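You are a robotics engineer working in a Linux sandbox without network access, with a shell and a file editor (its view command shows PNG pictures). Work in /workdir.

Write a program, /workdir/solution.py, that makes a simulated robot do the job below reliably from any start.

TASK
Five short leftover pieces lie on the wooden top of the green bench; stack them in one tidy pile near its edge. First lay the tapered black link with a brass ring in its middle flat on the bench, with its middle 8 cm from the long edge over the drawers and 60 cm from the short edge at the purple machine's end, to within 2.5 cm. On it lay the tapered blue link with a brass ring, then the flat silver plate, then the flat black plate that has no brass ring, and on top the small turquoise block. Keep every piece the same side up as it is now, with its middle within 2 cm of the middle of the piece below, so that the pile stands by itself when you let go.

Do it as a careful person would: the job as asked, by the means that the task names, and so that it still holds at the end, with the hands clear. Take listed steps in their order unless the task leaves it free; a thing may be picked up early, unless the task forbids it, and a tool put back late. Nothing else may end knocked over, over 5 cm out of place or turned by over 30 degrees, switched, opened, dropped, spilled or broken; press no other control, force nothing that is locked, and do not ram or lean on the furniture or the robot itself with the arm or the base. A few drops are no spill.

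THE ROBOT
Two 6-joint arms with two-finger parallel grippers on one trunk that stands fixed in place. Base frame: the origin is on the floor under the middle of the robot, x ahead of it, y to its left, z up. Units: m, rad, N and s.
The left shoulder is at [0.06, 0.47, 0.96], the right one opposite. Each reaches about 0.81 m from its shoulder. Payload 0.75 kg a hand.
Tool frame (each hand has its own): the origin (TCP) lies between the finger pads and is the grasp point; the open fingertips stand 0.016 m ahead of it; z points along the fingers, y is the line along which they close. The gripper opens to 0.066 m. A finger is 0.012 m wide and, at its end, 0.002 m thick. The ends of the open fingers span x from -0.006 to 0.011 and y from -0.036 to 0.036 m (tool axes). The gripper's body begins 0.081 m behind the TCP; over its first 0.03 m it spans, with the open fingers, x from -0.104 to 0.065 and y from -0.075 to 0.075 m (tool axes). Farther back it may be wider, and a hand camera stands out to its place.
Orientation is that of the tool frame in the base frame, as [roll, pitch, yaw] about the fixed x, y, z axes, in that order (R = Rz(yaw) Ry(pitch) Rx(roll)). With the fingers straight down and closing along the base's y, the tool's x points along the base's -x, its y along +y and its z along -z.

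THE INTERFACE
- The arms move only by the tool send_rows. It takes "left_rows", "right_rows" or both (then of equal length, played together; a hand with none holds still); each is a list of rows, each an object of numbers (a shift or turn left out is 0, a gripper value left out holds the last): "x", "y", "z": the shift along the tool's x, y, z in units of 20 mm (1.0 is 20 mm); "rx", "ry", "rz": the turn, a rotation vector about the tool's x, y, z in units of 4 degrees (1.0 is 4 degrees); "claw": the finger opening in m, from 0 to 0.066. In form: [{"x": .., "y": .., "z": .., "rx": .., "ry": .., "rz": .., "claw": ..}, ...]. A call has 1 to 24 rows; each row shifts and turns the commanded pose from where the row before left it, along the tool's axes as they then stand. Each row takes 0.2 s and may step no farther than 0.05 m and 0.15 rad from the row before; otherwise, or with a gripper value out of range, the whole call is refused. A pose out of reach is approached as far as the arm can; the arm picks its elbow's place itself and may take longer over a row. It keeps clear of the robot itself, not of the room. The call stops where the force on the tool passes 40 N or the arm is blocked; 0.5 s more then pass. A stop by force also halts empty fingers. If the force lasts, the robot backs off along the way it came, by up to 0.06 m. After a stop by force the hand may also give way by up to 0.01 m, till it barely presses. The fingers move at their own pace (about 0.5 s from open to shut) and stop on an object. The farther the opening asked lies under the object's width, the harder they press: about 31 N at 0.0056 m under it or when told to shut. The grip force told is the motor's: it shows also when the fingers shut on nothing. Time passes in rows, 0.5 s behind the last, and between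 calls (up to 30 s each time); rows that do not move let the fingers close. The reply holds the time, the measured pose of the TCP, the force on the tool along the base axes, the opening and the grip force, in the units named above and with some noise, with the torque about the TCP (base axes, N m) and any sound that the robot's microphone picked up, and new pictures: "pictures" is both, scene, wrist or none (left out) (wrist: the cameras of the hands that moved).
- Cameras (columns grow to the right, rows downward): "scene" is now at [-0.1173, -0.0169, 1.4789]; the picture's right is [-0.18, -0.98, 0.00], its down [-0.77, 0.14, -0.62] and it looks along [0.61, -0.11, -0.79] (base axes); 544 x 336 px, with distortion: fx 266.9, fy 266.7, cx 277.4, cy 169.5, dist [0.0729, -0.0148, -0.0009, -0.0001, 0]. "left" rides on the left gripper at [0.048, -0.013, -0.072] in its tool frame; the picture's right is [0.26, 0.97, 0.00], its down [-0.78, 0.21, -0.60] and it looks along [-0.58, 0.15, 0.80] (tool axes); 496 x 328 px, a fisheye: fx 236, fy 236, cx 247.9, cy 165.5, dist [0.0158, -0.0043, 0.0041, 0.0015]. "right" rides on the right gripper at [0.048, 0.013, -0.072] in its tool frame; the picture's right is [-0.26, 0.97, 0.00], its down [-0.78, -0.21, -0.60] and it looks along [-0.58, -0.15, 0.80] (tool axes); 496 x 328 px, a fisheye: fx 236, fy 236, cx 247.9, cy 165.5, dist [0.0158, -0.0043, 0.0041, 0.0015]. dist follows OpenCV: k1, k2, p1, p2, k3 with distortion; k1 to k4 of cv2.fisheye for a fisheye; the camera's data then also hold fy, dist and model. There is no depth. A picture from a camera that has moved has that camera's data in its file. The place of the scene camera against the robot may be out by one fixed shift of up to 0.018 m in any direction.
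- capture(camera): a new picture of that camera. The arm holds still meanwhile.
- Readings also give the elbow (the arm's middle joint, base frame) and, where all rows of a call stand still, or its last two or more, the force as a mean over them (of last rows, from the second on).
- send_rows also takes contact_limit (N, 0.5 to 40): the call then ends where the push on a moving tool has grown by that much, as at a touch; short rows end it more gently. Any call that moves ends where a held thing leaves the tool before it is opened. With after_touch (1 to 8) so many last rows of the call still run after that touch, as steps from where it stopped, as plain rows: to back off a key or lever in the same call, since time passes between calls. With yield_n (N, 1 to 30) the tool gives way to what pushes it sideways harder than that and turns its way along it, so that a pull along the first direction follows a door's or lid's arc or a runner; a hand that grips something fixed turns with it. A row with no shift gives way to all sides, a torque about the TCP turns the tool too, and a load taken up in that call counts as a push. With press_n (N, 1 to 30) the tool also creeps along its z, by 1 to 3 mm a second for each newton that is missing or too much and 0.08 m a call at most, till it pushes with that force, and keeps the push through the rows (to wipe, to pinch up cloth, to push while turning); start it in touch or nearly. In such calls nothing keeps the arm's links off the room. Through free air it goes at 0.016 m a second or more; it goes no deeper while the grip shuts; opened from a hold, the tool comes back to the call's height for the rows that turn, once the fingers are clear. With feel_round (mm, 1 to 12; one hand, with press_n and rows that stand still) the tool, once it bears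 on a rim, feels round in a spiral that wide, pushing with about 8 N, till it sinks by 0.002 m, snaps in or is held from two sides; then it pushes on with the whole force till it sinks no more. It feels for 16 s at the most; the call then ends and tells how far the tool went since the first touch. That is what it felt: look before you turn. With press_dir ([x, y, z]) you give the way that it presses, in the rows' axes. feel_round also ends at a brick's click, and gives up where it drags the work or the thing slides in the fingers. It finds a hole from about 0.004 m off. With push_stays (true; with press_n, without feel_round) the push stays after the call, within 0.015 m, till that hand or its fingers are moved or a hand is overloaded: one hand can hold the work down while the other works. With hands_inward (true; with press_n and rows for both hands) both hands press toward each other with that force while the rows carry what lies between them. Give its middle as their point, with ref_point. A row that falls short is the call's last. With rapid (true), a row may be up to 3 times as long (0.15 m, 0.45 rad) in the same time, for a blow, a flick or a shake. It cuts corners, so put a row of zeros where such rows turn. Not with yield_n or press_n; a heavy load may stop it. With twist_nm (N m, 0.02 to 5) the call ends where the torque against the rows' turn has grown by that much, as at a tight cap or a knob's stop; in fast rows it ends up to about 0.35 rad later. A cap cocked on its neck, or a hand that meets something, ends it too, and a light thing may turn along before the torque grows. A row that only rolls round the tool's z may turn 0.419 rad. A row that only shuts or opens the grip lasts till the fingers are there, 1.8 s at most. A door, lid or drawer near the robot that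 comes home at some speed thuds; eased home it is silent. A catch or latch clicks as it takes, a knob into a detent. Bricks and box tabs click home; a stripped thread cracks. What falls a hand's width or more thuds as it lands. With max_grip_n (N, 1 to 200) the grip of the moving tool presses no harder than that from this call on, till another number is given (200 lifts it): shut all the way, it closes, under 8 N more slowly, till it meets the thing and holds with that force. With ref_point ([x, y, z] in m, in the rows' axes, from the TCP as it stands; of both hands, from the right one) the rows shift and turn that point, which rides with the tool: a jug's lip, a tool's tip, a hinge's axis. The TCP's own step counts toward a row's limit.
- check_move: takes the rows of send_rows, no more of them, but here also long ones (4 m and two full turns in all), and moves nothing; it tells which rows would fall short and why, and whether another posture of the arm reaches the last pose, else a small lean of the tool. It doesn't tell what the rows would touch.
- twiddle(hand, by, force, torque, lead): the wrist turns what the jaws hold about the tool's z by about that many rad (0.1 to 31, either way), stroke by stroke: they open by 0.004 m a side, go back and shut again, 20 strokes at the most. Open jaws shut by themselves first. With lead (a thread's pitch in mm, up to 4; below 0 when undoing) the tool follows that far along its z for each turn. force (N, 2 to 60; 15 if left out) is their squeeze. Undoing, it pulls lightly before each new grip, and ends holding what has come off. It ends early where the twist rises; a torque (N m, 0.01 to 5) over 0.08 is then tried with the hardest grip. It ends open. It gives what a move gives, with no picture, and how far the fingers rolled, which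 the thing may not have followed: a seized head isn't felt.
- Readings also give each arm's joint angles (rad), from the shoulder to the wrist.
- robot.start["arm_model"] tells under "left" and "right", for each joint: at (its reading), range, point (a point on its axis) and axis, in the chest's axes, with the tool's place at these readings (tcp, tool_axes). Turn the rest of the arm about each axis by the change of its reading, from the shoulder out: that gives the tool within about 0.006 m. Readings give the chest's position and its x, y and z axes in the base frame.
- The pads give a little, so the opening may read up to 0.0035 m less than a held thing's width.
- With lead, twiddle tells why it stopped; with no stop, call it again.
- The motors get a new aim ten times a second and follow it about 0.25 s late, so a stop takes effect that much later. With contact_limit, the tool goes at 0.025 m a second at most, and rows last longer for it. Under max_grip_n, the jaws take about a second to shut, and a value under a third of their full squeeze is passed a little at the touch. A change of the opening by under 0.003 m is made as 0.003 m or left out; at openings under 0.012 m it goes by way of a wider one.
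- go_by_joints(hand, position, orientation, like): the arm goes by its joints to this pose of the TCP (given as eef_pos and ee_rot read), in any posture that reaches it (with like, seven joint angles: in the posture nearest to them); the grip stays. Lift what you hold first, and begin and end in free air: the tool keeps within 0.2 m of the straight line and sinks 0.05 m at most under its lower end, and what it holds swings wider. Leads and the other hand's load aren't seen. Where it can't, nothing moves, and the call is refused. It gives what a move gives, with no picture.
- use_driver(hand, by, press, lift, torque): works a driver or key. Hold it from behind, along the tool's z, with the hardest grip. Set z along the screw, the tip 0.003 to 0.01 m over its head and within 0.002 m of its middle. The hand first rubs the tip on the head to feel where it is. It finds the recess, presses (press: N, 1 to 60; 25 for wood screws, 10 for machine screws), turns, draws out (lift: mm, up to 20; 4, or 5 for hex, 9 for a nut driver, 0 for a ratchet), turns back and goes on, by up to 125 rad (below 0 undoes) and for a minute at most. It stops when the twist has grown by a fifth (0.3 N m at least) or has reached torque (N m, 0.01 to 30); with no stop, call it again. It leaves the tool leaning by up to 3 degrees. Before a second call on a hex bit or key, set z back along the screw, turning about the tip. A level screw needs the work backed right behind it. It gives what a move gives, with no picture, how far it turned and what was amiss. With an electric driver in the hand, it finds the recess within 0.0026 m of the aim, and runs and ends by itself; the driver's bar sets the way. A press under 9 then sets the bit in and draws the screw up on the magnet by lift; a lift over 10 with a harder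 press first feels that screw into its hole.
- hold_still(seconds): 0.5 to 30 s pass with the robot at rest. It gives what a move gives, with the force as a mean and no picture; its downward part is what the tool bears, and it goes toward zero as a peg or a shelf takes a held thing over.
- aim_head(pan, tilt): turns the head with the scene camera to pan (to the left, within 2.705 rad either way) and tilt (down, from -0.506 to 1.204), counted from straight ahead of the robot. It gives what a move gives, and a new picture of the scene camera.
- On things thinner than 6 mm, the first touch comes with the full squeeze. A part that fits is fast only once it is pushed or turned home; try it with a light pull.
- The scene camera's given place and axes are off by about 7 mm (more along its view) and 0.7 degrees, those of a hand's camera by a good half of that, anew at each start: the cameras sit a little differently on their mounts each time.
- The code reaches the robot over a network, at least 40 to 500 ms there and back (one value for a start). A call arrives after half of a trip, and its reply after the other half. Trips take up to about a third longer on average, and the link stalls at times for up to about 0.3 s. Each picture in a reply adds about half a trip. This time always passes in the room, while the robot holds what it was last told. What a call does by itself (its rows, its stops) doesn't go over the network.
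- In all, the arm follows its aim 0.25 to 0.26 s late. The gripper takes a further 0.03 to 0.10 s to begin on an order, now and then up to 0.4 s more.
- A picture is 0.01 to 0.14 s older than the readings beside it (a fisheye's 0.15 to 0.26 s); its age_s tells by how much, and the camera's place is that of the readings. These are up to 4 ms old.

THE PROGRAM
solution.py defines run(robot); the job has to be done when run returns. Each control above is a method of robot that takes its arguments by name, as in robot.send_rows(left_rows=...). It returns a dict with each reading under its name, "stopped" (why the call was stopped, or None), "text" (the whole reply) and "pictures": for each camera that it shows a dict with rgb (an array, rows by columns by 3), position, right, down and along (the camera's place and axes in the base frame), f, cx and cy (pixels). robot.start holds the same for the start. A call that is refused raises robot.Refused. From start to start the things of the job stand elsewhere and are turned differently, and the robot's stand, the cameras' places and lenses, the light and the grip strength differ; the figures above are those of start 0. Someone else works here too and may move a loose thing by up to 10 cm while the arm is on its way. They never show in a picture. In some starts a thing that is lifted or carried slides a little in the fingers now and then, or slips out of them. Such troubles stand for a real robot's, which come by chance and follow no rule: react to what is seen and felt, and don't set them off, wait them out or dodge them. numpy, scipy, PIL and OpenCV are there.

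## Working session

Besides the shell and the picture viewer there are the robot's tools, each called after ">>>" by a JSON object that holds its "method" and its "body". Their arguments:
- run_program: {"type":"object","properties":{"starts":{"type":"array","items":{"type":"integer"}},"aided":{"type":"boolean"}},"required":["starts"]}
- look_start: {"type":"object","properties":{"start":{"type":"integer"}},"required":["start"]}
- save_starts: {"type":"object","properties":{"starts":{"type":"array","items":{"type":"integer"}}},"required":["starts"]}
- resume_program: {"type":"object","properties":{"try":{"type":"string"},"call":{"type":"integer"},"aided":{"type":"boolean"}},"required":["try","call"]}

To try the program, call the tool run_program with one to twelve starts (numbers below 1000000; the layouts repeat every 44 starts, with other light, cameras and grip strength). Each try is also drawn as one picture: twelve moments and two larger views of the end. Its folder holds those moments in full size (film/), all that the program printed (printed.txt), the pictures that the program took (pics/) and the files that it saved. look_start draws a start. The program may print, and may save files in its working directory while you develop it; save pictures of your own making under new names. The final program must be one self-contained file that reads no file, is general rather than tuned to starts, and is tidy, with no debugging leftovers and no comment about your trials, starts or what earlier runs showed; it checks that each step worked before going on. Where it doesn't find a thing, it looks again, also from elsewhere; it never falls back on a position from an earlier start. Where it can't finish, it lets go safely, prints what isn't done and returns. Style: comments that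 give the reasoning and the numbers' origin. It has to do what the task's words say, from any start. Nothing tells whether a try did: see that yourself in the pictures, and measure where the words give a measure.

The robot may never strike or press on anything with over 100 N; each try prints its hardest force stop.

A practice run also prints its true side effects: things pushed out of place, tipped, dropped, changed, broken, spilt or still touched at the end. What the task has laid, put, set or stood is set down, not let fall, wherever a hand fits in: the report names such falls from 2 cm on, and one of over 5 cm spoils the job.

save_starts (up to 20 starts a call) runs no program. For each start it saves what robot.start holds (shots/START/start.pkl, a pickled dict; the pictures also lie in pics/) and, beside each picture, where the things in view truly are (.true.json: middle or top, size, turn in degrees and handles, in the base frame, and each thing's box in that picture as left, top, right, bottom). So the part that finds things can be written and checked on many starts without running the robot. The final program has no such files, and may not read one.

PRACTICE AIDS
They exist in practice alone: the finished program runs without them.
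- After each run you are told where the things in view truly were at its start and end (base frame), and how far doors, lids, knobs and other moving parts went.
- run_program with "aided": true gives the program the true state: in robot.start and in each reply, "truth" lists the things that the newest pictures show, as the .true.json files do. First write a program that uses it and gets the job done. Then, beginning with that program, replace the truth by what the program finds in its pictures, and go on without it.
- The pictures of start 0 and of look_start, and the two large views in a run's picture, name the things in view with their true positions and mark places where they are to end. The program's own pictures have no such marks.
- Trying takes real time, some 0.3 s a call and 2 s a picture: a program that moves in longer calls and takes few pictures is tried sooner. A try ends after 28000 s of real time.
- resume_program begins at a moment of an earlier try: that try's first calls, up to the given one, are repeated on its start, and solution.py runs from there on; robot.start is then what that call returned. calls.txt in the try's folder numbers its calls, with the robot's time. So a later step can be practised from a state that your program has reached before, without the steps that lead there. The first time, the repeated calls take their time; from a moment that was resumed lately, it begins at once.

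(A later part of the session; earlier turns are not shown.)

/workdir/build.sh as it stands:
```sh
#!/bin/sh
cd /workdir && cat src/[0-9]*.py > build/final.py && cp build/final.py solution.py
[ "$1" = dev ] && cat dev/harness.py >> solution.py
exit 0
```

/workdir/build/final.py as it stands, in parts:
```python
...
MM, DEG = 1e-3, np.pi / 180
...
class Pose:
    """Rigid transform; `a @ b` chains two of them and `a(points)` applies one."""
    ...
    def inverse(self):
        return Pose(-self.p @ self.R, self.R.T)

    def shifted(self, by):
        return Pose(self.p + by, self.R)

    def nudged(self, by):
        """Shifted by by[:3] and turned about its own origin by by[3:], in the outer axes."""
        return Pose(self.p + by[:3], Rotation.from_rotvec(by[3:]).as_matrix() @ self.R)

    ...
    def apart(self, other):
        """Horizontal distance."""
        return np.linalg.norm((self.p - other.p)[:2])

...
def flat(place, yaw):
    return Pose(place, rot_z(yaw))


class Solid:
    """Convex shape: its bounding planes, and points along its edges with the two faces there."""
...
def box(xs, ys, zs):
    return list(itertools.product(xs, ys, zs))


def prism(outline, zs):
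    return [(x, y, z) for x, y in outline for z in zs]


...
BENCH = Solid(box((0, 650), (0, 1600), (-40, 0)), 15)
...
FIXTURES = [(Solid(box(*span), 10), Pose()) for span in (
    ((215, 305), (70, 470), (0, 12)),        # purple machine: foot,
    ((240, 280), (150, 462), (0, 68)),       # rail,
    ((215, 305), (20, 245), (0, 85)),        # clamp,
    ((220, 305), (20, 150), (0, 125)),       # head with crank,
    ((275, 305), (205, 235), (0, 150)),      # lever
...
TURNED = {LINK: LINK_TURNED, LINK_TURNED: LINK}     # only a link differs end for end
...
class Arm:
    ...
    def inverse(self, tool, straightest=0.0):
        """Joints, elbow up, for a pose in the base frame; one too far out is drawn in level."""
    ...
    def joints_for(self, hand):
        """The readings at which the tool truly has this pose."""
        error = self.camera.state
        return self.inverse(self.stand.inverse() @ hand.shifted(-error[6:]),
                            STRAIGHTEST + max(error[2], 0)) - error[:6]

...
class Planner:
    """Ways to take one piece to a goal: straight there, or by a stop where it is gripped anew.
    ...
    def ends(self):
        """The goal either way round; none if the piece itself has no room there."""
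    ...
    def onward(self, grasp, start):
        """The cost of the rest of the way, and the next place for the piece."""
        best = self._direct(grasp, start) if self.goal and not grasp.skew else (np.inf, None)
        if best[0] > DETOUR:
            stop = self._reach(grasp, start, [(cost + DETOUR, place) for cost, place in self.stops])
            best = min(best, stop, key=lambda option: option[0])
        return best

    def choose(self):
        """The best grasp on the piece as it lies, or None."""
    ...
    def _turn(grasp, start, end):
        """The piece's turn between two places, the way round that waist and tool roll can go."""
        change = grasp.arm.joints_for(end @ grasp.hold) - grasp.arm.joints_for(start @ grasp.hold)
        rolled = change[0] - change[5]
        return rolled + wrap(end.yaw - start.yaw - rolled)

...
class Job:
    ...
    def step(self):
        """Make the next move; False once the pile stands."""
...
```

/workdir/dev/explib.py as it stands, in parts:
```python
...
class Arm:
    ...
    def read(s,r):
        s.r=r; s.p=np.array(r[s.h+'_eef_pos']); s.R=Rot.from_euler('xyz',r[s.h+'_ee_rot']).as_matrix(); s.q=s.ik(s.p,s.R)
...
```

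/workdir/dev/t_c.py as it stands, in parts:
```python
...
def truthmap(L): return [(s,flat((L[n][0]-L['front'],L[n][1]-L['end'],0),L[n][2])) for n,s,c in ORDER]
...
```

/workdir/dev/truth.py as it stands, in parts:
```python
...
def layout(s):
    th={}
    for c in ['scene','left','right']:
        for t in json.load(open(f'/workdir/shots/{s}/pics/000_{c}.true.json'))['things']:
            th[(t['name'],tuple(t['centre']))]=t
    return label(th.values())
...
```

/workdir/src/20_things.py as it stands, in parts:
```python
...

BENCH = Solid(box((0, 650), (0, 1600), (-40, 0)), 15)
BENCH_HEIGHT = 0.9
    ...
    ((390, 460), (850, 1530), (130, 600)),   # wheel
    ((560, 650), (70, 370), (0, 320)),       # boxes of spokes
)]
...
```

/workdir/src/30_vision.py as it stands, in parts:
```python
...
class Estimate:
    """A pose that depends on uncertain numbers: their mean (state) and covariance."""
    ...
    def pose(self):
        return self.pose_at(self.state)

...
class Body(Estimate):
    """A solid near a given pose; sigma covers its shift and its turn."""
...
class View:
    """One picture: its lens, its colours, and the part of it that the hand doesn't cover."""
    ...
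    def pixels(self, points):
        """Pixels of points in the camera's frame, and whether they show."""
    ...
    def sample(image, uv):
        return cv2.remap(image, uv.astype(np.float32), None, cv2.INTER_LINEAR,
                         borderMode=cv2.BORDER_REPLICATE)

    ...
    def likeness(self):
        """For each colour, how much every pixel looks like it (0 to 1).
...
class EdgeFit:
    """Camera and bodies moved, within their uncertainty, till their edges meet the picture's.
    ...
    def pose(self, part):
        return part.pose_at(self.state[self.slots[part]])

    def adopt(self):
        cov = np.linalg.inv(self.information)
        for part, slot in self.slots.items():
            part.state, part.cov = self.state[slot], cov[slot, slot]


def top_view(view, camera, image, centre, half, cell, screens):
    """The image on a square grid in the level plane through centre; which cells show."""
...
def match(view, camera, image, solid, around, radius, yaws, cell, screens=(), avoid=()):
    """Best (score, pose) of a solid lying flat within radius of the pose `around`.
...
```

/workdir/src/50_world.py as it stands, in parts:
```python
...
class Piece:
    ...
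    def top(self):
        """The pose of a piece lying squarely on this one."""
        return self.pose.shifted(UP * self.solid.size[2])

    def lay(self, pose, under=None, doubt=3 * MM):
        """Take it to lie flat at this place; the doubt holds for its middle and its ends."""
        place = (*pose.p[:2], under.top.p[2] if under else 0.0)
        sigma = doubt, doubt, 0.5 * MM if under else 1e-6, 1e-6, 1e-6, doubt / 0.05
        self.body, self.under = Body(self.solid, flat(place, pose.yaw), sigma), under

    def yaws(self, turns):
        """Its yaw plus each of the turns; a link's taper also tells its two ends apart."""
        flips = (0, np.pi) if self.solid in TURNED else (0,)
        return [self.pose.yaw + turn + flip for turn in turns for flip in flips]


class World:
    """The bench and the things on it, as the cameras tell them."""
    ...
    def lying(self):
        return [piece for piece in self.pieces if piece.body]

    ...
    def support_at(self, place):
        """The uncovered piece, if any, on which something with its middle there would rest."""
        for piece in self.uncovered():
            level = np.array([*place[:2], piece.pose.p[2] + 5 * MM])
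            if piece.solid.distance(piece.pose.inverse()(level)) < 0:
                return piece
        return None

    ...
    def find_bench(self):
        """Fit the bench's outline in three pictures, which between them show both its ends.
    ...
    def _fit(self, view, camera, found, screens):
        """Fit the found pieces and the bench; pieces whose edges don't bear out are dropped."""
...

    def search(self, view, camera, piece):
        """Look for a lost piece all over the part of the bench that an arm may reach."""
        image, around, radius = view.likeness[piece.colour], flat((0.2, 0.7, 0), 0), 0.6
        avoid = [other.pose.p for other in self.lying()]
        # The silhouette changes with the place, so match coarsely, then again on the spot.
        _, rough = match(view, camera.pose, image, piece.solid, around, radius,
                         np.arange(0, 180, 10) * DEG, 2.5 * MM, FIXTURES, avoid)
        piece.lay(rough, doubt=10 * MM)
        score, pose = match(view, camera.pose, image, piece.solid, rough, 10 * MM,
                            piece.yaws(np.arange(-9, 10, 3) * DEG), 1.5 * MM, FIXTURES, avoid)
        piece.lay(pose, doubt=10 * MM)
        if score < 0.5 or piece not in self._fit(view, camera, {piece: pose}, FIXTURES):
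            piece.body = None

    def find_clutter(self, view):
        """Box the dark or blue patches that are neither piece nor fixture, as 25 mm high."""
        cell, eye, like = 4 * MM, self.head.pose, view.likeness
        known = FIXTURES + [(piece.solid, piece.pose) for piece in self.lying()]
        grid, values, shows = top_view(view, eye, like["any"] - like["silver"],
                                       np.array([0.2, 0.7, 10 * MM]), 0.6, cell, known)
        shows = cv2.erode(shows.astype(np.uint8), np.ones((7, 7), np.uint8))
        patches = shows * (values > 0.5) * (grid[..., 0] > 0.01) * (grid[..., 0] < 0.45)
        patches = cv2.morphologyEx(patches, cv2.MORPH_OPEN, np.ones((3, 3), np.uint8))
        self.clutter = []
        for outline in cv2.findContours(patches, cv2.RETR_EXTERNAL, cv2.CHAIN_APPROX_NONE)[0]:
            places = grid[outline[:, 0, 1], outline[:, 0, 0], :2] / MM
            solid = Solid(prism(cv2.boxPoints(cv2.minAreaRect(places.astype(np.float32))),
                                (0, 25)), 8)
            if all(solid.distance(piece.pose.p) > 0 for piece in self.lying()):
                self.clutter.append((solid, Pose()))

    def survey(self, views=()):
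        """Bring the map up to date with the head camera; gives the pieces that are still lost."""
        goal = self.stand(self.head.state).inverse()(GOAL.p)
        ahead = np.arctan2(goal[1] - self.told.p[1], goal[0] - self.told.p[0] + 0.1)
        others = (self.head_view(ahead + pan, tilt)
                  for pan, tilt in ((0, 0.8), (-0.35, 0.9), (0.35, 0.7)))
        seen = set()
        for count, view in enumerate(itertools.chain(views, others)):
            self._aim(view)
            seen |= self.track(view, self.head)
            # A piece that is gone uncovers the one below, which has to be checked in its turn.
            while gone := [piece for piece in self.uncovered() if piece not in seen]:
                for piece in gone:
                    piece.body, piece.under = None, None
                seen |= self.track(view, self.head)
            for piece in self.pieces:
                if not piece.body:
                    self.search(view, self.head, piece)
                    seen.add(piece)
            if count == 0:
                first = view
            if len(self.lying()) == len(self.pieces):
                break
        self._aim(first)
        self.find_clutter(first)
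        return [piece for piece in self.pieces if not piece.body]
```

View /workdir/pics/a.png

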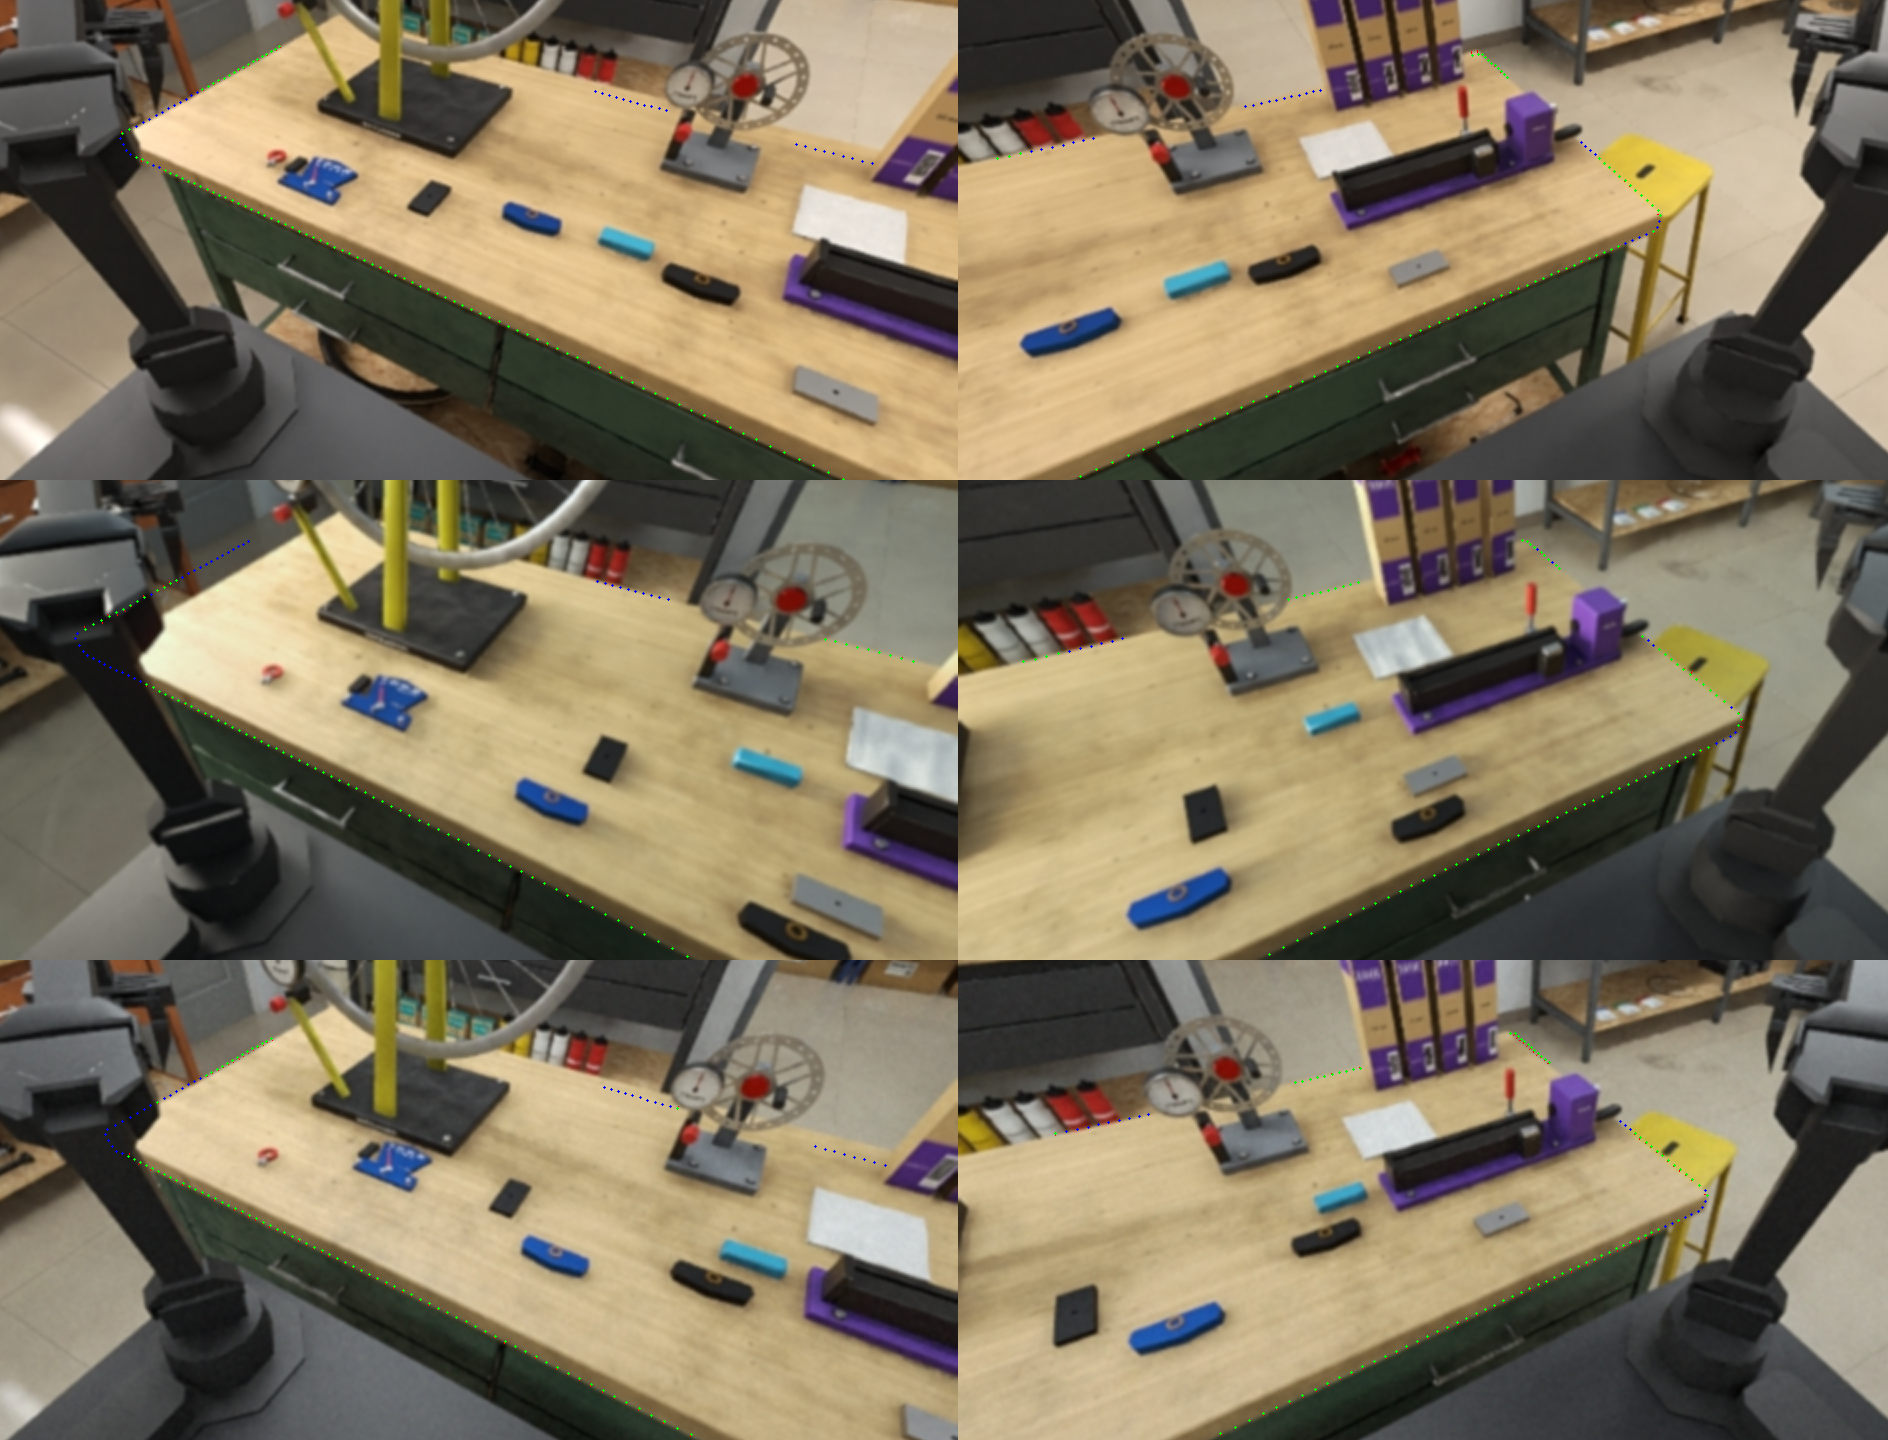

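```bash
cd /workdir && cat > dev/t_e.py <<'E'
import pickle,glob; from dbg import *; from t_c import truthmap,edges
rows=[]
for s in (11,13,17,0):
    LOG=pickle.load(open(f'runs/004_start{s}/log.pkl','rb')); L=LOG[0]['L']
    V=[View(e['r']['pictures']['scene']) for e in LOG if e['tag']=='head']
    st=Pose((-L['front'],-L['end'],-.9)); told=[None]
    head=Estimate(lambda s: st.shifted(s[6:9])@told[0]@Pose().nudged(s[:6]),[9*MM]*3+[.7*DEG]*3+[10*MM]*3); c0=head.cov.copy(); cur=np.zeros(9)
    for reach in (8,8,6,4,3,2,2,1.5,1.5):
        head.state,head.cov=np.zeros(9),c0
        for v in V:
            told[0]=v.told
            EdgeFit(v,head,[Body(*t) for t in truthmap(L)]+[Body(BENCH,Pose())]*(reach<5),[reach],{head:cur},FIXTURES).adopt()
        cur=head.state
    v=V[2]; told[0]=v.told
    xs=np.arange(.8,.5,-.001); ys=np.arange(1.65,-.05,-.001)
    G=np.stack([*np.meshgrid(ys,xs)[::-1],np.zeros((len(xs),len(ys)))],-1)
    im=np.clip(v.sample(v.rgb,v.pixels(head.pose.inverse()(G))[0]),0,255).astype(np.uint8)
    im[150,::8]=(0,255,0); im[112,::8]=(255,0,0); im[151,::8]=(0,255,0); im[113,::8]=(255,0,0)
    rows.append(im)
cv2.imwrite('pics/a.png',np.vstack(rows)[...,::-1])
E
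python3 dev/t_e.py
```

```text
(no output)
```

View /workdir/pics/a.png

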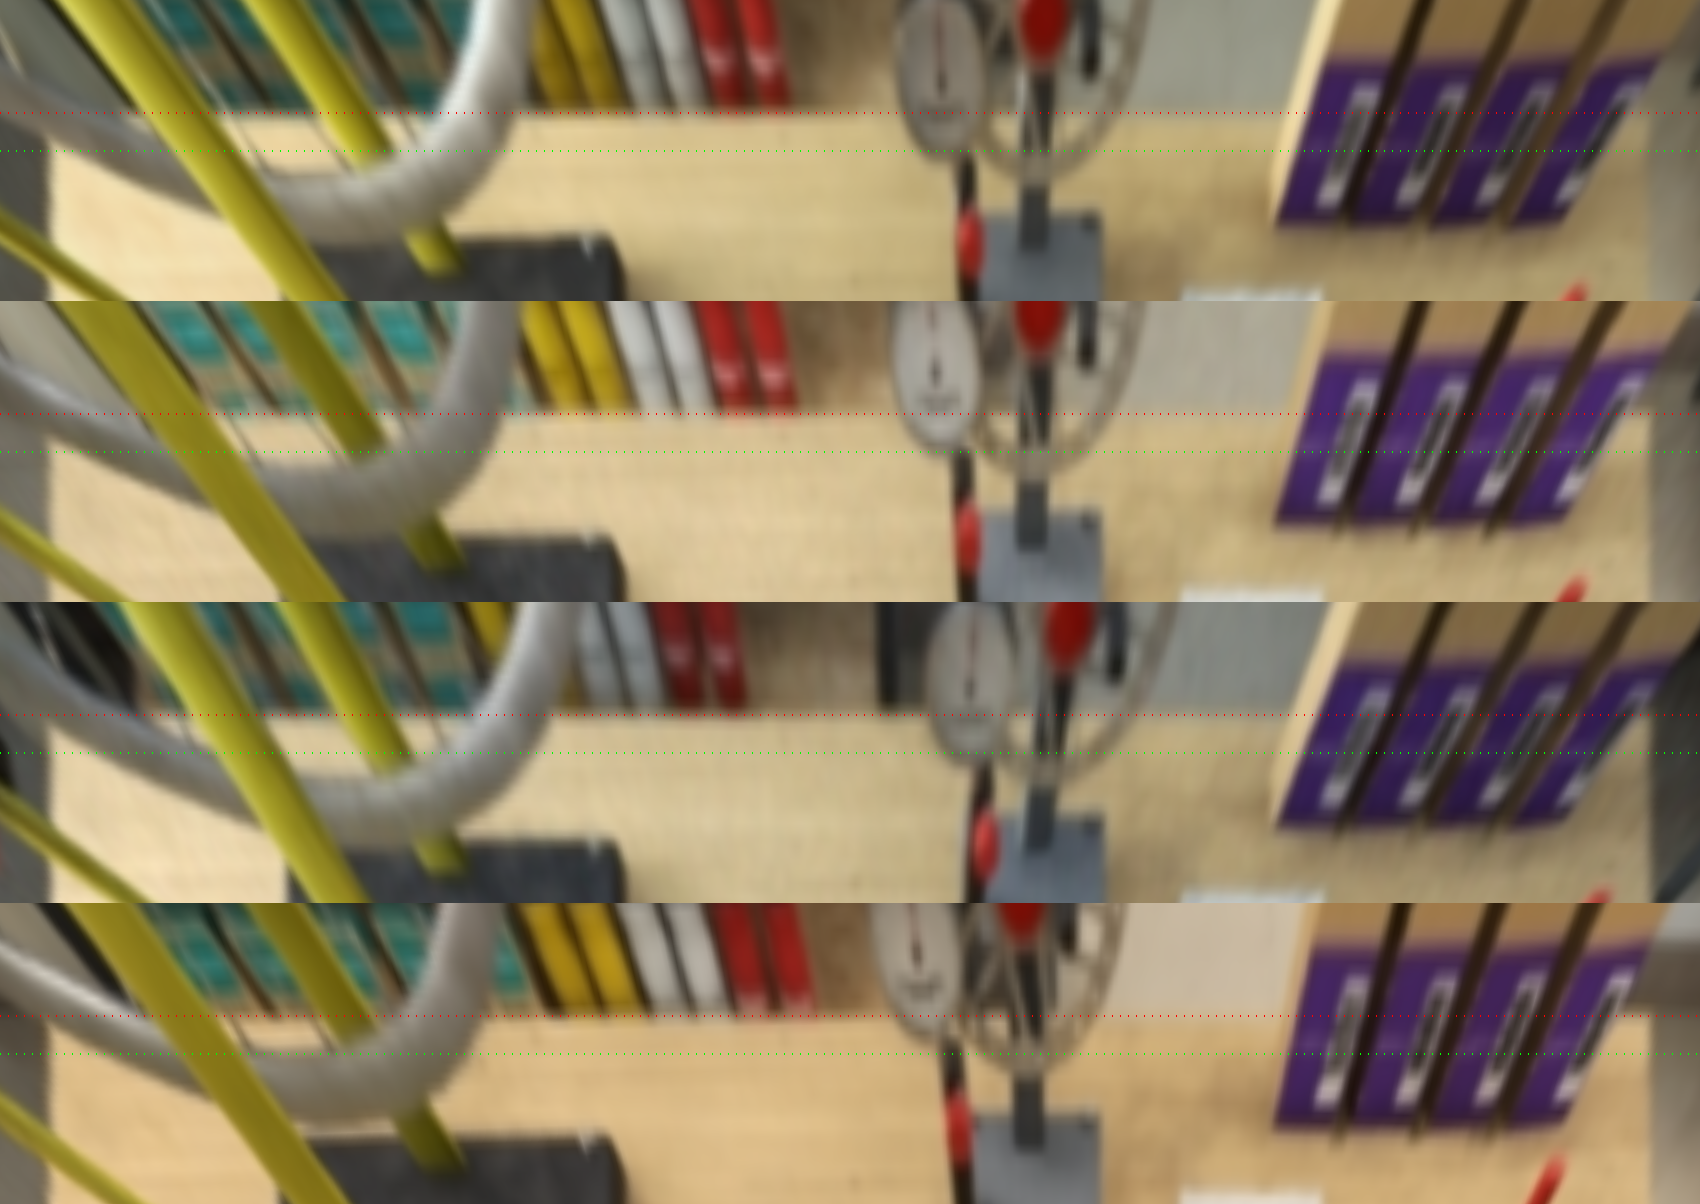

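```bash
cd /workdir && sed -i 's/BENCH = Solid(box((0, 650)/BENCH = Solid(box((0, 688)/; s/((560, 650), (70, 370), (0, 320))/((560, 688), (70, 370), (0, 320))/' src/20_things.py && ./build.sh; python3 dev/t_vis.py 2>&1 | cut -c1-330
```

```text
start0 stand err [ 6.7 -7.1] -0.6 head [ 3.4  3.4 -1.3] [-0.1  0.1 -0.1] t 0.5 3.6 [0.35, 0.87, 0.9, 0.71, 0.74, 0.74, 0.76, 0.84, 0.88, 0.85, 0.84] clutter [[90.0, 1194.0], [380.0, 1016.0], [320.0, 1016.0], [142.0, 996.0], [194.0, 184.0]]
     [-2.1 -1.4 -0.1] [-1.5 -0.4 -0.1] [-2.2 -1.2  0.2] [-1.5 -0.3  0.8] [-2.3 -1.5 -0.1]
start1 stand err [ 5.5 -7.4] -0.2 head [0.2 3.  7.6] [ 0.2 -0.8  0.8] t 0.4 3.5 [0.34, 0.64, 0.71, 0.76, 0.86, 0.67, 0.68, 0.6, 0.6, 0.78, 0.77] clutter [[152.0, 1096.0], [22.0, 502.0]]
     [236.3 384.7 -91.1] [-0.9  0.  -0.2] [-0.4 -0.4 -0.6] [ 0.8 -0.   0.8] [-0.2  0.1  0.7]
start10 stand err [-3.5  7.9] 0.4 head [-2.6  4.9  3.1] [-0.5 -0.2  0.3] t 0.4 3.7 [0.38, 0.76, 0.81, 0.72, 0.74, 0.74, 0.8, 0.85, 0.84, 0.76, 0.77] clutter [[92.0, 1158.0], [122.0, 960.0]]
     [ 0.7  0.2 -0.3] [0.2 1.  0.6] [-0.6 -0.4  0.1] [-0.2  1.   1. ] [-0.1  1.  -0.2]
start11 stand err [ 7.8 -2.4] -0.2 head [-10.3  10.    1.4] [0.1 0.  0.1] t 0.4 3.6 [0.33, 0.85, 0.9, 0.76, 0.82, 0.77, 0.81, 0.86, 0.86, 0.85, 0.85] clutter [[146.0, 1098.0], [350.0, 1010.0], [198.0, 754.0]]
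     [-1.2 -0.7  0.3] [-0.9  0.7 -0.4] [-0.8 -1.3 -0.6] [0.4 0.8 0.5] [ 0.3  0.6 -0.7]
start13 stand err [-8.6 -0.2] -1.0 head [ 5.7 10.7 15.7] [ 0.3  0.4 -0.4] t 0.4 3.6 [0.35, 0.86, 0.87, 0.78, 0.83, 0.79, 0.81, 0.88, 0.86, 0.82, 0.82] clutter [[198.0, 1098.0], [220.0, 884.0]]
     [-0.5  0.4 -0.2] [-1.1  0.6  0. ] [-1.  -0.9 -0.4] [-0.1  0.2  0.8] [-0.3 -0.2 -0.5]
start17 stand err [ -5.  -10.6] -1.3 head [ 4.7 -2.3  1.1] [-0.  -0.3  0.2] t 0.4 3.5 [0.33, 0.86, 0.89, 0.8, 0.81, 0.78, 0.81, 0.74, 0.75, 0.85, 0.85] clutter [[94.0, 1137.0], [288.0, 1016.0]]
     [-1.  -0.2 -0.2] [-1.4  0.2 -0.3] [-0.7 -0.7  0.1] [-0.9  0.1  0.7] [-0.6  1.2 -0.1]
start5 stand err [ -1.1 -11.2] 0.2 head [-1.1 -3.6  6.3] [-0.4  0.3 -0.3] t 0.4 3.7 [0.27, 0.74, 0.78, 0.71, 0.78, 0.58, 0.59, 0.74, 0.76, 0.78, 0.79] clutter [[86.0, 1142.0]]
     [-1.6 -1.7 -0.3] [-2.2 -1.3 -0.1] [-1.1 -1.9  0.1] [-1.  -1.7  1.3] [-0.8 -2.3 -1.1]
start7 stand err [-5.8  4.4] -0.3 head [-2.6  2.2 -1.8] [0.1 0.  0. ] t 0.4 3.4 [0.37, 0.85, 0.89, 0.75, 0.82, 0.67, 0.68, 0.85, 0.84, 0.77, 0.81] clutter [[92.0, 1168.0], [218.0, 920.0]]
     [-1.  -0.2  0.2] [-1.8 -0.1 -0.1] [-0.6  0.  -0.3] [-0.1  0.1  0.6] [-0.6 -0.5 -0.6]
start9 stand err [-0.9  7.1] 0.1 head [4.  7.9 5.9] [ 0.2  0.1 -0.2] t 0.4 3.7 [0.38, 0.83, 0.86, 0.74, 0.73, 0.66, 0.66, 0.86, 0.85, 0.76, 0.75] clutter [[146.0, 1098.0], [218.0, 716.0]]
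     [-1.2 -0.2  0.2] [-0.5  0.8  0.2] [-0.  -0.6 -0.2] [0.  0.3 0.7] [ 0.3 -0.5 -0.6]
```

```bash
cd /workdir && cat > dev/t_f.py <<'E'
import pickle,glob; from dbg import *; from t_c import truthmap
np.set_printoptions(precision=2,suppress=True,linewidth=170)
class Fake:
    def __init__(s,LOG): s.H=[e['r'] for e in LOG if e['tag']=='head']
    def aim_head(s,pan,tilt): return min(s.H,key=lambda r:abs(r['head pan, tilt'][0]-pan))
def ring(view,eye,solid,pose):
    spots=np.array([[(m+x,y,solid.size[2]/MM) for x in (-7,0,7) for y in (-7,0,7)] for m in (-25,0,25)])*MM
    uv,sh=view.pixels(eye.inverse()(pose(spots)))
    if not sh.all(): return np.nan
    r,g,b=np.moveaxis(view.sample(view.rgb,uv),-1,0)
    w=(r-b).mean(1)
    return w[1]-(w[0]+w[2])/2
for f in sorted(glob.glob('runs/004_start*/log.pkl')):
    LOG=pickle.load(open(f,'rb')); L=LOG[0]['L']
    w=World(Fake(LOG)); V=w.find_bench(); T=truthmap(L); out=[]
    for v in V:
        w.told=v.told
        out.append([ring(v,w.head.pose,*T[i]) for i in (0,3)])
    print(f[9:-8],np.array(out).T.tolist().__repr__()[:0],np.array(out).T.round().tolist())
E
python3 dev/t_f.py
```

```text
start0  [[26.0, 32.0, 32.0], [-4.0, -4.0, nan]]
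start1  [[31.0, 32.0, 35.0], [-5.0, -4.0, -4.0]]
start10  [[35.0, 33.0, 38.0], [-4.0, -5.0, -3.0]]
start11  [[29.0, 29.0, 29.0], [-2.0, -2.0, -2.0]]
start13  [[27.0, 30.0, 28.0], [-2.0, -3.0, -1.0]]
start17  [[29.0, 26.0, 27.0], [-2.0, -1.0, -0.0]]
start5  [[32.0, 39.0, 45.0], [-6.0, -7.0, -3.0]]
start7  [[31.0, 37.0, 32.0], [-3.0, -3.0, -2.0]]
start9  [[27.0, 29.0, 32.0], [-5.0, -3.0, -2.0]]
```

```bash
cd /workdir && python3 - <<'E'
import sys; sys.path.insert(0,'dev'); from ed import *
cut('50_world.py','''    def search(self''','''    def survey(''','''    def search(self, view, camera, piece):
        """Look for a lost piece all over the part of the bench that an arm may reach."""
        image, around, radius = view.likeness[piece.colour], flat((0.2, 0.7, 0), 0), 0.6
        avoid = [other.pose.p for other in self.lying()]
        for _ in range(3):
            # The silhouette changes with the place, so match coarsely, then again on the spot.
            _, rough = match(view, camera.pose, image, piece.solid, around, radius,
                             np.arange(0, 180, 10) * DEG, 2.5 * MM, FIXTURES, avoid)
            piece.lay(rough)
            score, pose = match(view, camera.pose, image, piece.solid, rough, 10 * MM,
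                                piece.yaws(np.arange(-9, 10, 3) * DEG), 1.5 * MM, FIXTURES, avoid)
            piece.lay(pose, doubt=10 * MM)
            if score < 0.4:
                break
            if shows_brass(view, camera.pose, piece.top) == (piece.solid in TURNED) \\
                    and piece in self._fit(view, camera, {piece: pose}, FIXTURES):
                return
            avoid.append(pose.p)
        piece.body = None

    def find_clutter(self, view):
        """Box the dark or blue patches that are neither piece nor fixture, as 25 mm high."""
        cell, eye, like = 4 * MM, self.head.pose, view.likeness
        known = FIXTURES + [(piece.solid, piece.pose) for piece in self.lying()]
        grid, values, shows = top_view(view, eye, like["any"] - like["silver"],
                                       np.array([0.2, 0.7, 3 * MM]), 0.6, cell, known)
        # Blur and shadows reach 25 mm beyond the things that are known.
        shows = cv2.erode(shows.astype(np.uint8), np.ones((13, 13), np.uint8))
        patches = shows * (values > 0.5) * (grid[..., 0] > 0.01) * (grid[..., 0] < 0.4)
        patches = cv2.morphologyEx(patches, cv2.MORPH_OPEN, np.ones((4, 4), np.uint8))
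        self.clutter = []
        for outline in cv2.findContours(patches, cv2.RETR_EXTERNAL, cv2.CHAIN_APPROX_NONE)[0]:
            places = grid[outline[:, 0, 1], outline[:, 0, 0], :2] / MM
            corners = cv2.boxPoints(cv2.minAreaRect(places.astype(np.float32)))
            self.clutter.append((Solid(prism(corners, (0, 25)), 8), Pose()))

''')
s=open('src/30_vision.py').read().rstrip('\n')
s+='''


def shows_brass(view, camera, top):
    """Whether a ring shows in the middle of this top face.

    There, red minus blue stands 25 grey levels or more over what it is towards the ends.
    """
    spots = np.array([box((x - 7, x, x + 7), (-7, 0, 7), [0]) for x in (-25, 0, 25)]) * MM
    colours = view.sample(view.rgb, view.pixels(camera.inverse()(top(spots)))[0]).mean(1)
    return (colours[:, 0] - colours[:, 2]) @ (-0.5, 1, -0.5) > 13


'''
open('src/30_vision.py','w').write(s)
E
./build.sh; python3 dev/t_vis.py 2>&1 | cut -c1-330; df -h /workdir | tail -1
```

```text
start0 stand err [ 6.7 -7.1] -0.6 head [ 3.4  3.4 -1.3] [-0.1  0.1 -0.1] t 0.5 3.6 [0.35, 0.87, 0.9, 0.71, 0.74, 0.74, 0.76, 0.84, 0.88, 0.85, 0.84] clutter [[100.0, 1204.0]]
     [-2.1 -1.4 -0.1] [-1.5 -0.4 -0.1] [-2.2 -1.2  0.2] [-1.5 -0.3  0.8] [-2.3 -1.5 -0.1]
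start1 stand err [ 5.5 -7.3] -0.2 head [0.2 3.  7.6] [ 0.2 -0.8  0.8] t 0.4 4.6 [0.34, 0.64, 0.71, 0.58, 0.65, 0.76, 0.86, 0.67, 0.68, 0.83, 0.85, 0.78, 0.77] clutter [[161.0, 1109.0]]
     [-0.8 -0.6 -0. ] [-0.9  0.1 -0.1] [-0.4 -0.4 -0.6] [-1.3 -0.1  1.1] [-0.2  0.1  0.7]
start10 stand err [-3.5  7.9] 0.4 head [-2.6  4.9  3.1] [-0.5 -0.2  0.3] t 0.4 3.9 [0.38, 0.76, 0.81, 0.72, 0.74, 0.74, 0.8, 0.85, 0.84, 0.76, 0.77] clutter [[102.0, 1170.0]]
     [ 0.7  0.2 -0.3] [0.2 1.  0.6] [-0.6 -0.4  0.1] [-0.2  1.   1. ] [-0.1  1.  -0.2]
start11 stand err [ 7.8 -2.4] -0.2 head [-10.3  10.    1.4] [0.1 0.  0.1] t 0.4 3.6 [0.33, 0.85, 0.9, 0.76, 0.82, 0.77, 0.81, 0.86, 0.86, 0.85, 0.85] clutter [[156.0, 1108.0]]
     [-1.2 -0.7  0.3] [-0.9  0.7 -0.4] [-0.8 -1.3 -0.6] [0.4 0.8 0.5] [ 0.3  0.6 -0.7]
start13 stand err [-8.6 -0.2] -1.0 head [ 5.7 10.7 15.7] [ 0.3  0.4 -0.4] t 0.4 3.4 [0.35, 0.86, 0.87, 0.78, 0.83, 0.79, 0.81, 0.88, 0.86, 0.82, 0.82] clutter [[198.0, 1108.0]]
     [-0.5  0.4 -0.2] [-1.1  0.6  0. ] [-1.  -0.9 -0.4] [-0.1  0.2  0.8] [-0.3 -0.2 -0.5]
start17 stand err [ -5.  -10.6] -1.3 head [ 4.7 -2.3  1.1] [-0.  -0.3  0.2] t 0.4 3.7 [0.33, 0.86, 0.89, 0.8, 0.81, 0.78, 0.81, 0.74, 0.75, 0.85, 0.85] clutter [[104.0, 1144.0]]
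     [-1.  -0.2 -0.2] [-1.4  0.2 -0.3] [-0.7 -0.7  0.1] [-0.9  0.1  0.7] [-0.6  1.2 -0.1]
start5 stand err [ -1.1 -11.2] 0.2 head [-1.1 -3.6  6.3] [-0.4  0.3 -0.3] t 0.4 4.0 [0.27, 0.74, 0.78, 0.71, 0.78, 0.58, 0.59, 0.74, 0.76, 0.78, 0.79] clutter [[90.0, 1190.0], [98.0, 1146.0], [64.0, 1094.0]]
     [-1.6 -1.7 -0.3] [-2.2 -1.3 -0.1] [-1.1 -1.9  0.1] [-1.  -1.7  1.3] [-0.8 -2.3 -1.1]
start7 stand err [-5.8  4.4] -0.3 head [-2.6  2.2 -1.8] [0.1 0.  0. ] t 0.4 3.7 [0.37, 0.85, 0.89, 0.75, 0.82, 0.67, 0.68, 0.85, 0.84, 0.77, 0.81] clutter [[102.0, 1176.0]]
     [-1.  -0.2  0.2] [-1.8 -0.1 -0.1] [-0.6  0.  -0.3] [-0.1  0.1  0.6] [-0.6 -0.5 -0.6]
start9 stand err [-0.9  7.1] 0.1 head [4.  7.9 5.9] [ 0.2  0.1 -0.2] t 0.4 3.9 [0.38, 0.83, 0.86, 0.74, 0.73, 0.66, 0.66, 0.86, 0.85, 0.76, 0.75] clutter [[154.0, 1108.0]]
     [-1.2 -0.2  0.2] [-0.5  0.8  0.2] [-0.  -0.6 -0.2] [0.  0.3 0.7] [ 0.3 -0.5 -0.6]
/dev/vda        252G  1.8G   80G   3% /
```

```bash
cd /workdir && cat > dev/t_plan.py <<'E'
import pickle,time; from dbg import *; from truth import layout
np.set_printoptions(precision=2,suppress=True,linewidth=170)
class Fake:
    def __init__(s,n): s.start=pickle.load(open(f'/workdir/shots/{n}/start.pkl','rb'))
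def setup(n):
    L=layout(n); job=Job(Fake(n))
    for a in job.arms: a.stand=Pose((-L['front'],-L['end'],-.9)); a.joints=a.parked
    for p in job.world.pieces: p.lay(flat((L[p.name][0]-L['front'],L[p.name][1]-L['end'],0),L[p.name][2]))
    return job,L
def desc(g,pose):
    R=(pose@g.hold).R; q=g.arm.joints_for(pose@g.hold)
    return '%s l%d s%d a%d e%.2f'%(g.arm.side[0],round(np.arccos(-R[2,2])/DEG),g.skew,round(np.linalg.norm(g.aside)*1e3),q[2])
def simulate(job,out,gaps=None):
    def move(piece,goal):
        t=time.time(); pl=Planner(job.world,job.arms,piece,goal); g=pl.choose()
        if not g: out.append(f'{piece.name}:NONE({time.time()-t:.0f}s)'); return False
        c,place=pl.onward(g,piece.pose); d=desc(g,piece.pose)
        tag='' if goal and place.apart(goal)<1e-3 else ' STOP(%.2f,%.2f)'%tuple(place.p[:2])
        out.append(f'{piece.name[:3]}{piece.name.split()[1][0]} {d}>{desc(g,place).split()[-1]}{tag} turn{round(pl._turn(g,piece.pose,place)/DEG)} c{c:.1f} {time.time()-t:.0f}s')
        if gaps is not None: gaps(job,pl,g,place)
        piece.body=None; piece.lay(place,job.world.support_at(place.p)); return True
    job.move=move
    try:
        for _ in range(15):
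            if not job.step(): return True
    except Setback as e: out.append('FAIL '+str(e))
if __name__=='__main__':
  for n in map(int,sys.argv[1:]):
    job,L=setup(n); out=[]; simulate(job,out)
    print(n,'f%.2f e%.2f'%(L['front'],L['end']),' | '.join(out),flush=True)
E
(python3 dev/t_plan.py 0 1 2 3 4 5 6 7 8 9 > /tmp/p1 2>&1 &  python3 dev/t_plan.py 10 11 12 13 14 15 16 17 18 19 > /tmp/p2 2>&1; wait); cat /tmp/p1 /tmp/p2
```

```text
0 f0.35 e-0.60 blal r l30 s-10 a7 e0.66>e1.85 STOP(0.12,0.30) turn-45 c10.6 3s | blal r l22 s0 a0 e1.71>e0.81 turn45 c1.1 1s | blul l l22 s0 a0 e1.09>e0.77 turn0 c0.9 1s | silp r l22 s0 a0 e1.52>e0.73 turn0 c1.0 1s | blap l l22 s0 a0 e0.92>e0.70 turn90 c2.4 1s | turb l l36 s0 a0 e0.68>e0.98 turn0 c1.6 0s
1 f0.30 e-0.60 blal r l12 s0 a0 e1.50>e0.83 turn0 c0.4 0s | blul l l12 s0 a0 e1.70>e0.79 turn0 c0.7 1s | silp r l12 s0 a7 e1.06>e0.75 turn-180 c3.1 1s | blap l l22 s0 a0 e1.31>e0.96 turn270 c5.6 1s | turb l l40 s0 a7 e0.34>e1.26 turn0 c1.9 0s
2 f0.30 e-0.55 blal l l0 s0 a0 e0.97>e0.85 turn0 c0.2 0s | blul l l0 s0 a0 e1.43>e0.81 turn0 c0.8 0s | silp r l0 s0 a4 e1.02>e0.94 STOP(0.12,0.45) turn0 c9.7 1s | silp r l30 s0 a0 e1.39>e0.88 turn0 c0.5 1s | blap l l12 s0 a0 e1.26>e1.00 turn90 c1.6 1s | turb l l30 s0 a0 e0.72>e1.29 turn0 c1.8 0s
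3 f0.25 e-0.55 blal l l12 s0 a0 e0.91>e1.27 turn0 c0.2 0s | blul l l0 s0 a0 e1.34>e1.02 turn0 c0.5 0s | silp r l22 s0 a0 e2.07>e0.90 turn0 c0.8 1s | blap l l0 s0 a0 e1.84>e0.96 turn-90 c1.5 0s | turb l l30 s0 a0 e0.72>e1.45 turn0 c1.8 0s
4 f0.30 e-0.55 blal l l30 s0 a4 e0.53>e1.38 turn0 c0.5 0s | blul l l0 s0 a0 e1.42>e0.82 turn0 c0.5 0s | silp r l0 s0 a0 e0.89>e0.94 STOP(0.12,0.45) turn0 c9.7 1s | silp r l30 s0 a0 e1.39>e0.88 turn0 c0.5 1s | blap l l0 s0 a4 e0.50>e0.74 turn90 c1.5 1s | turb l l22 s0 a0 e0.80>e1.16 turn0 c1.6 0s
5 f0.35 e-0.50 blal l l22 s0 a0 e0.71>e1.25 turn0 c0.2 0s | blul l l0 s0 a0 e1.43>e0.85 turn0 c0.4 0s | silp r l22 s-30 a7 e1.01>e1.15 STOP(0.08,0.40) turn45 c11.7 2s | silp r l0 s0 a0 e0.89>e0.89 STOP(0.08,0.40) turn0 c11.3 2s | silp r l0 s0 a0 e0.89>e0.89 STOP(0.08,0.40) turn0 c11.3 2s | silp r l0 s0 a0 e0.89>e0.89 STOP(0.08,0.40) turn0 c11.3 2s | silp r l0 s0 a0 e0.89>e0.89 STOP(0.08,0.40) turn0 c11.3 2s | silp r l0 s0 a0 e0.89>e0.89 STOP(0.08,0.40) turn0 c11.3 2s | silp r l0 s0 a0 e0.89>e0.89 STOP(0.08,0.40) turn0 c11.3 2s | silp r l0 s0 a0 e0.89>e0.89 STOP(0.08,0.40) turn0 c11.3 2s | silp r l0 s0 a0 e0.89>e0.89 STOP(0.08,0.40) turn0 c11.3 2s | silp r l0 s0 a0 e0.89>e0.89 STOP(0.08,0.40) turn0 c11.3 2s | silp r l0 s0 a0 e0.89>e0.89 STOP(0.08,0.40) turn0 c11.3 2s | silp r l0 s0 a0 e0.89>e0.89 STOP(0.08,0.40) turn0 c11.3 2s | silp r l0 s0 a0 e0.89>e0.89 STOP(0.08,0.40) turn0 c11.3 2s
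6 f0.35 e-0.50 blal l l12 s0 a0 e0.93>e1.10 turn0 c0.3 0s | blul l l0 s0 a7 e1.24>e0.85 turn0 c0.5 1s | silp r l0 s0 a4 e0.45>e0.89 STOP(0.08,0.40) turn45 c11.6 1s | silp r l0 s0 a0 e0.89>e0.89 STOP(0.08,0.40) turn0 c11.3 3s | silp r l0 s0 a0 e0.89>e0.89 STOP(0.08,0.40) turn0 c11.3 3s | silp r l0 s0 a0 e0.89>e0.89 STOP(0.08,0.40) turn0 c11.3 3s | silp r l0 s0 a0 e0.89>e0.89 STOP(0.08,0.40) turn0 c11.3 3s | silp r l0 s0 a0 e0.89>e0.89 STOP(0.08,0.40) turn0 c11.3 3s | silp r l0 s0 a0 e0.89>e0.89 STOP(0.08,0.40) turn0 c11.3 3s | silp r l0 s0 a0 e0.89>e0.89 STOP(0.08,0.40) turn0 c11.3 3s | silp r l0 s0 a0 e0.89>e0.89 STOP(0.08,0.40) turn0 c11.3 3s | silp r l0 s0 a0 e0.89>e0.89 STOP(0.08,0.40) turn0 c11.3 3s | silp r l0 s0 a0 e0.89>e0.89 STOP(0.08,0.40) turn0 c11.3 3s | silp r l0 s0 a0 e0.89>e0.89 STOP(0.08,0.40) turn0 c11.3 3s | silp r l0 s0 a0 e0.89>e0.89 STOP(0.08,0.40) turn0 c11.3 3s
7 f0.25 e-0.75 blal r l0 s0 a0 e1.39>e1.48 turn0 c0.1 0s | blul r l12 s0 a0 e0.84>e1.60 turn0 c0.6 0s | silp r l0 s0 a0 e1.56>e1.42 turn0 c0.4 0s | blap l l12 s0 a0 e1.21>e0.91 STOP(0.08,0.75) turn0 c9.4 2s | blap r l12 s0 a0 e0.91>e1.23 turn-90 c1.0 1s | turb r l0 s0 a0 e0.88>e1.37 turn0 c1.6 0s
8 f0.30 e-0.55 blal l l12 s0 a0 e0.93>e1.10 turn0 c0.1 0s | blul l l22 s0 a0 e0.88>e1.24 turn0 c0.4 0s | silp r l22 s0 a7 e1.24>e0.67 turn0 c1.5 1s | blap l l12 s0 a0 e1.69>e1.00 turn90 c1.3 0s | turb l l36 s0 a0 e0.69>e1.38 turn0 c2.0 0s
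9 f0.25 e-0.65 blal r l0 s0 a0 e1.05>e1.05 turn0 c0.1 0s | blul l l22 s0 a0 e1.22>e0.94 turn0 c0.8 1s | silp r l0 s0 a7 e1.46>e0.98 turn0 c0.7 0s | blap l l22 s0 a0 e0.92>e0.88 turn270 c5.1 1s | turquoise block:NONE(0s) | FAIL there is no way to bring the turquoise block to the pile
10 f0.30 e-0.50 blal l l0 s0 a0 e1.22>e1.11 turn0 c0.1 0s | blul l l0 s0 a0 e1.38>e1.08 turn0 c0.8 0s | silp r l36 s0 a0 e1.54>e0.71 turn0 c1.0 1s | blap l l0 s0 a0 e1.70>e1.02 turn90 c1.6 0s | turb l l40 s0 a0 e0.67>e1.57 turn0 c1.8 0s
11 f0.25 e-0.65 blal r l0 s0 a0 e1.53>e1.05 turn0 c0.3 0s | blul l l22 s0 a0 e1.71>e0.94 turn0 c0.6 1s | silp r l0 s0 a0 e1.45>e0.98 turn0 c0.4 0s | blap l l22 s0 a0 e1.19>e0.87 turn270 c5.1 2s | turquoise block:NONE(0s) | FAIL there is no way to bring the turquoise block to the pile
12 f0.35 e-0.55 blal l l12 s0 a0 e0.95>e0.87 turn0 c0.4 0s | blul l l12 s0 a0 e1.48>e0.83 turn0 c0.6 0s | silp r l30 s0 a0 e1.14>e0.61 turn0 c2.1 1s | blap l l12 s0 a0 e0.65>e0.76 turn90 c1.7 1s | turb l l22 s0 a0 e1.33>e0.94 turn0 c1.9 1s
13 f0.25 e-0.65 blal r l0 s0 a0 e0.57>e1.05 turn0 c0.4 0s | blul l l22 s0 a0 e1.51>e0.94 turn0 c0.6 0s | silp r l0 s0 a0 e1.80>e0.98 turn0 c0.8 0s | blap l l22 s0 a0 e0.71>e0.88 turn90 c1.5 1s | turb r l12 s0 a4 e0.53>e1.16 turn0 c1.8 0s
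14 f0.30 e-0.55 blal l l0 s0 a0 e0.96>e0.85 turn0 c0.1 0s | blul l l0 s0 a0 e1.46>e0.82 turn0 c0.4 0s | silp r l30 s20 a4 e1.30>e1.15 STOP(0.12,0.35) turn0 c10.2 4s | silp r l30 s0 a0 e1.63>e0.89 turn0 c0.8 1s | blap l l12 s0 a0 e1.04>e1.00 turn90 c1.4 1s | turb l l22 s0 a0 e0.78>e1.16 turn0 c1.9 0s
15 f0.25 e-0.55 blal l l22 s0 a0 e0.87>e1.43 turn0 c0.4 0s | blul l l0 s0 a0 e1.81>e1.02 turn0 c0.5 0s | silp r l22 s0 a0 e1.87>e0.90 turn0 c0.9 1s | blap l l0 s0 a0 e1.07>e0.96 turn90 c1.3 1s | turb l l40 s0 a7 e0.64>e1.59 turn0 c1.9 0s
16 f0.30 e-0.60 blal l l30 s0 a0 e0.62>e1.19 turn0 c0.4 0s | blul l l12 s0 a0 e1.54>e0.79 turn0 c0.6 0s | silp r l12 s0 a0 e1.22>e0.74 turn0 c0.7 1s | blap l l22 s0 a0 e1.19>e0.96 turn90 c1.5 1s | turb l l30 s0 a0 e0.73>e1.09 turn0 c2.1 0s
17 f0.25 e-0.75 blal r l0 s0 a0 e1.65>e1.48 turn0 c0.2 0s | blul r l36 s0 a0 e0.72>e1.87 turn0 c0.8 1s | silp r l0 s0 a0 e1.38>e1.42 turn0 c0.4 0s | blap l l40 s0 a0 e1.21>e0.65 turn90 c2.5 2s | turb r l12 s0 a0 e0.60>e1.52 turn0 c1.8 0s
18 f0.25 e-0.75 blal r l12 s0 a0 e1.31>e1.32 turn0 c0.4 0s | blul r l22 s0 a0 e0.82>e1.72 turn0 c0.6 0s | silp r l0 s0 a0 e1.88>e1.42 turn0 c0.4 0s | blap l l40 s0 a0 e1.04>e0.65 turn90 c2.4 2s | turb r l22 s0 a0 e0.86>e1.65 turn0 c1.8 0s
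19 f0.30 e-0.50 blal l l22 s0 a0 e0.73>e1.44 turn0 c0.4 0s | blul l l0 s0 a0 e1.60>e1.08 turn0 c0.4 0s | silp r l36 s0 a0 e1.87>e0.71 turn0 c1.2 1s | blap l l0 s0 a0 e1.02>e1.02 turn90 c1.1 1s | turquoise block:NONE(0s) | FAIL there is no way to bring the turquoise block to the pile
```

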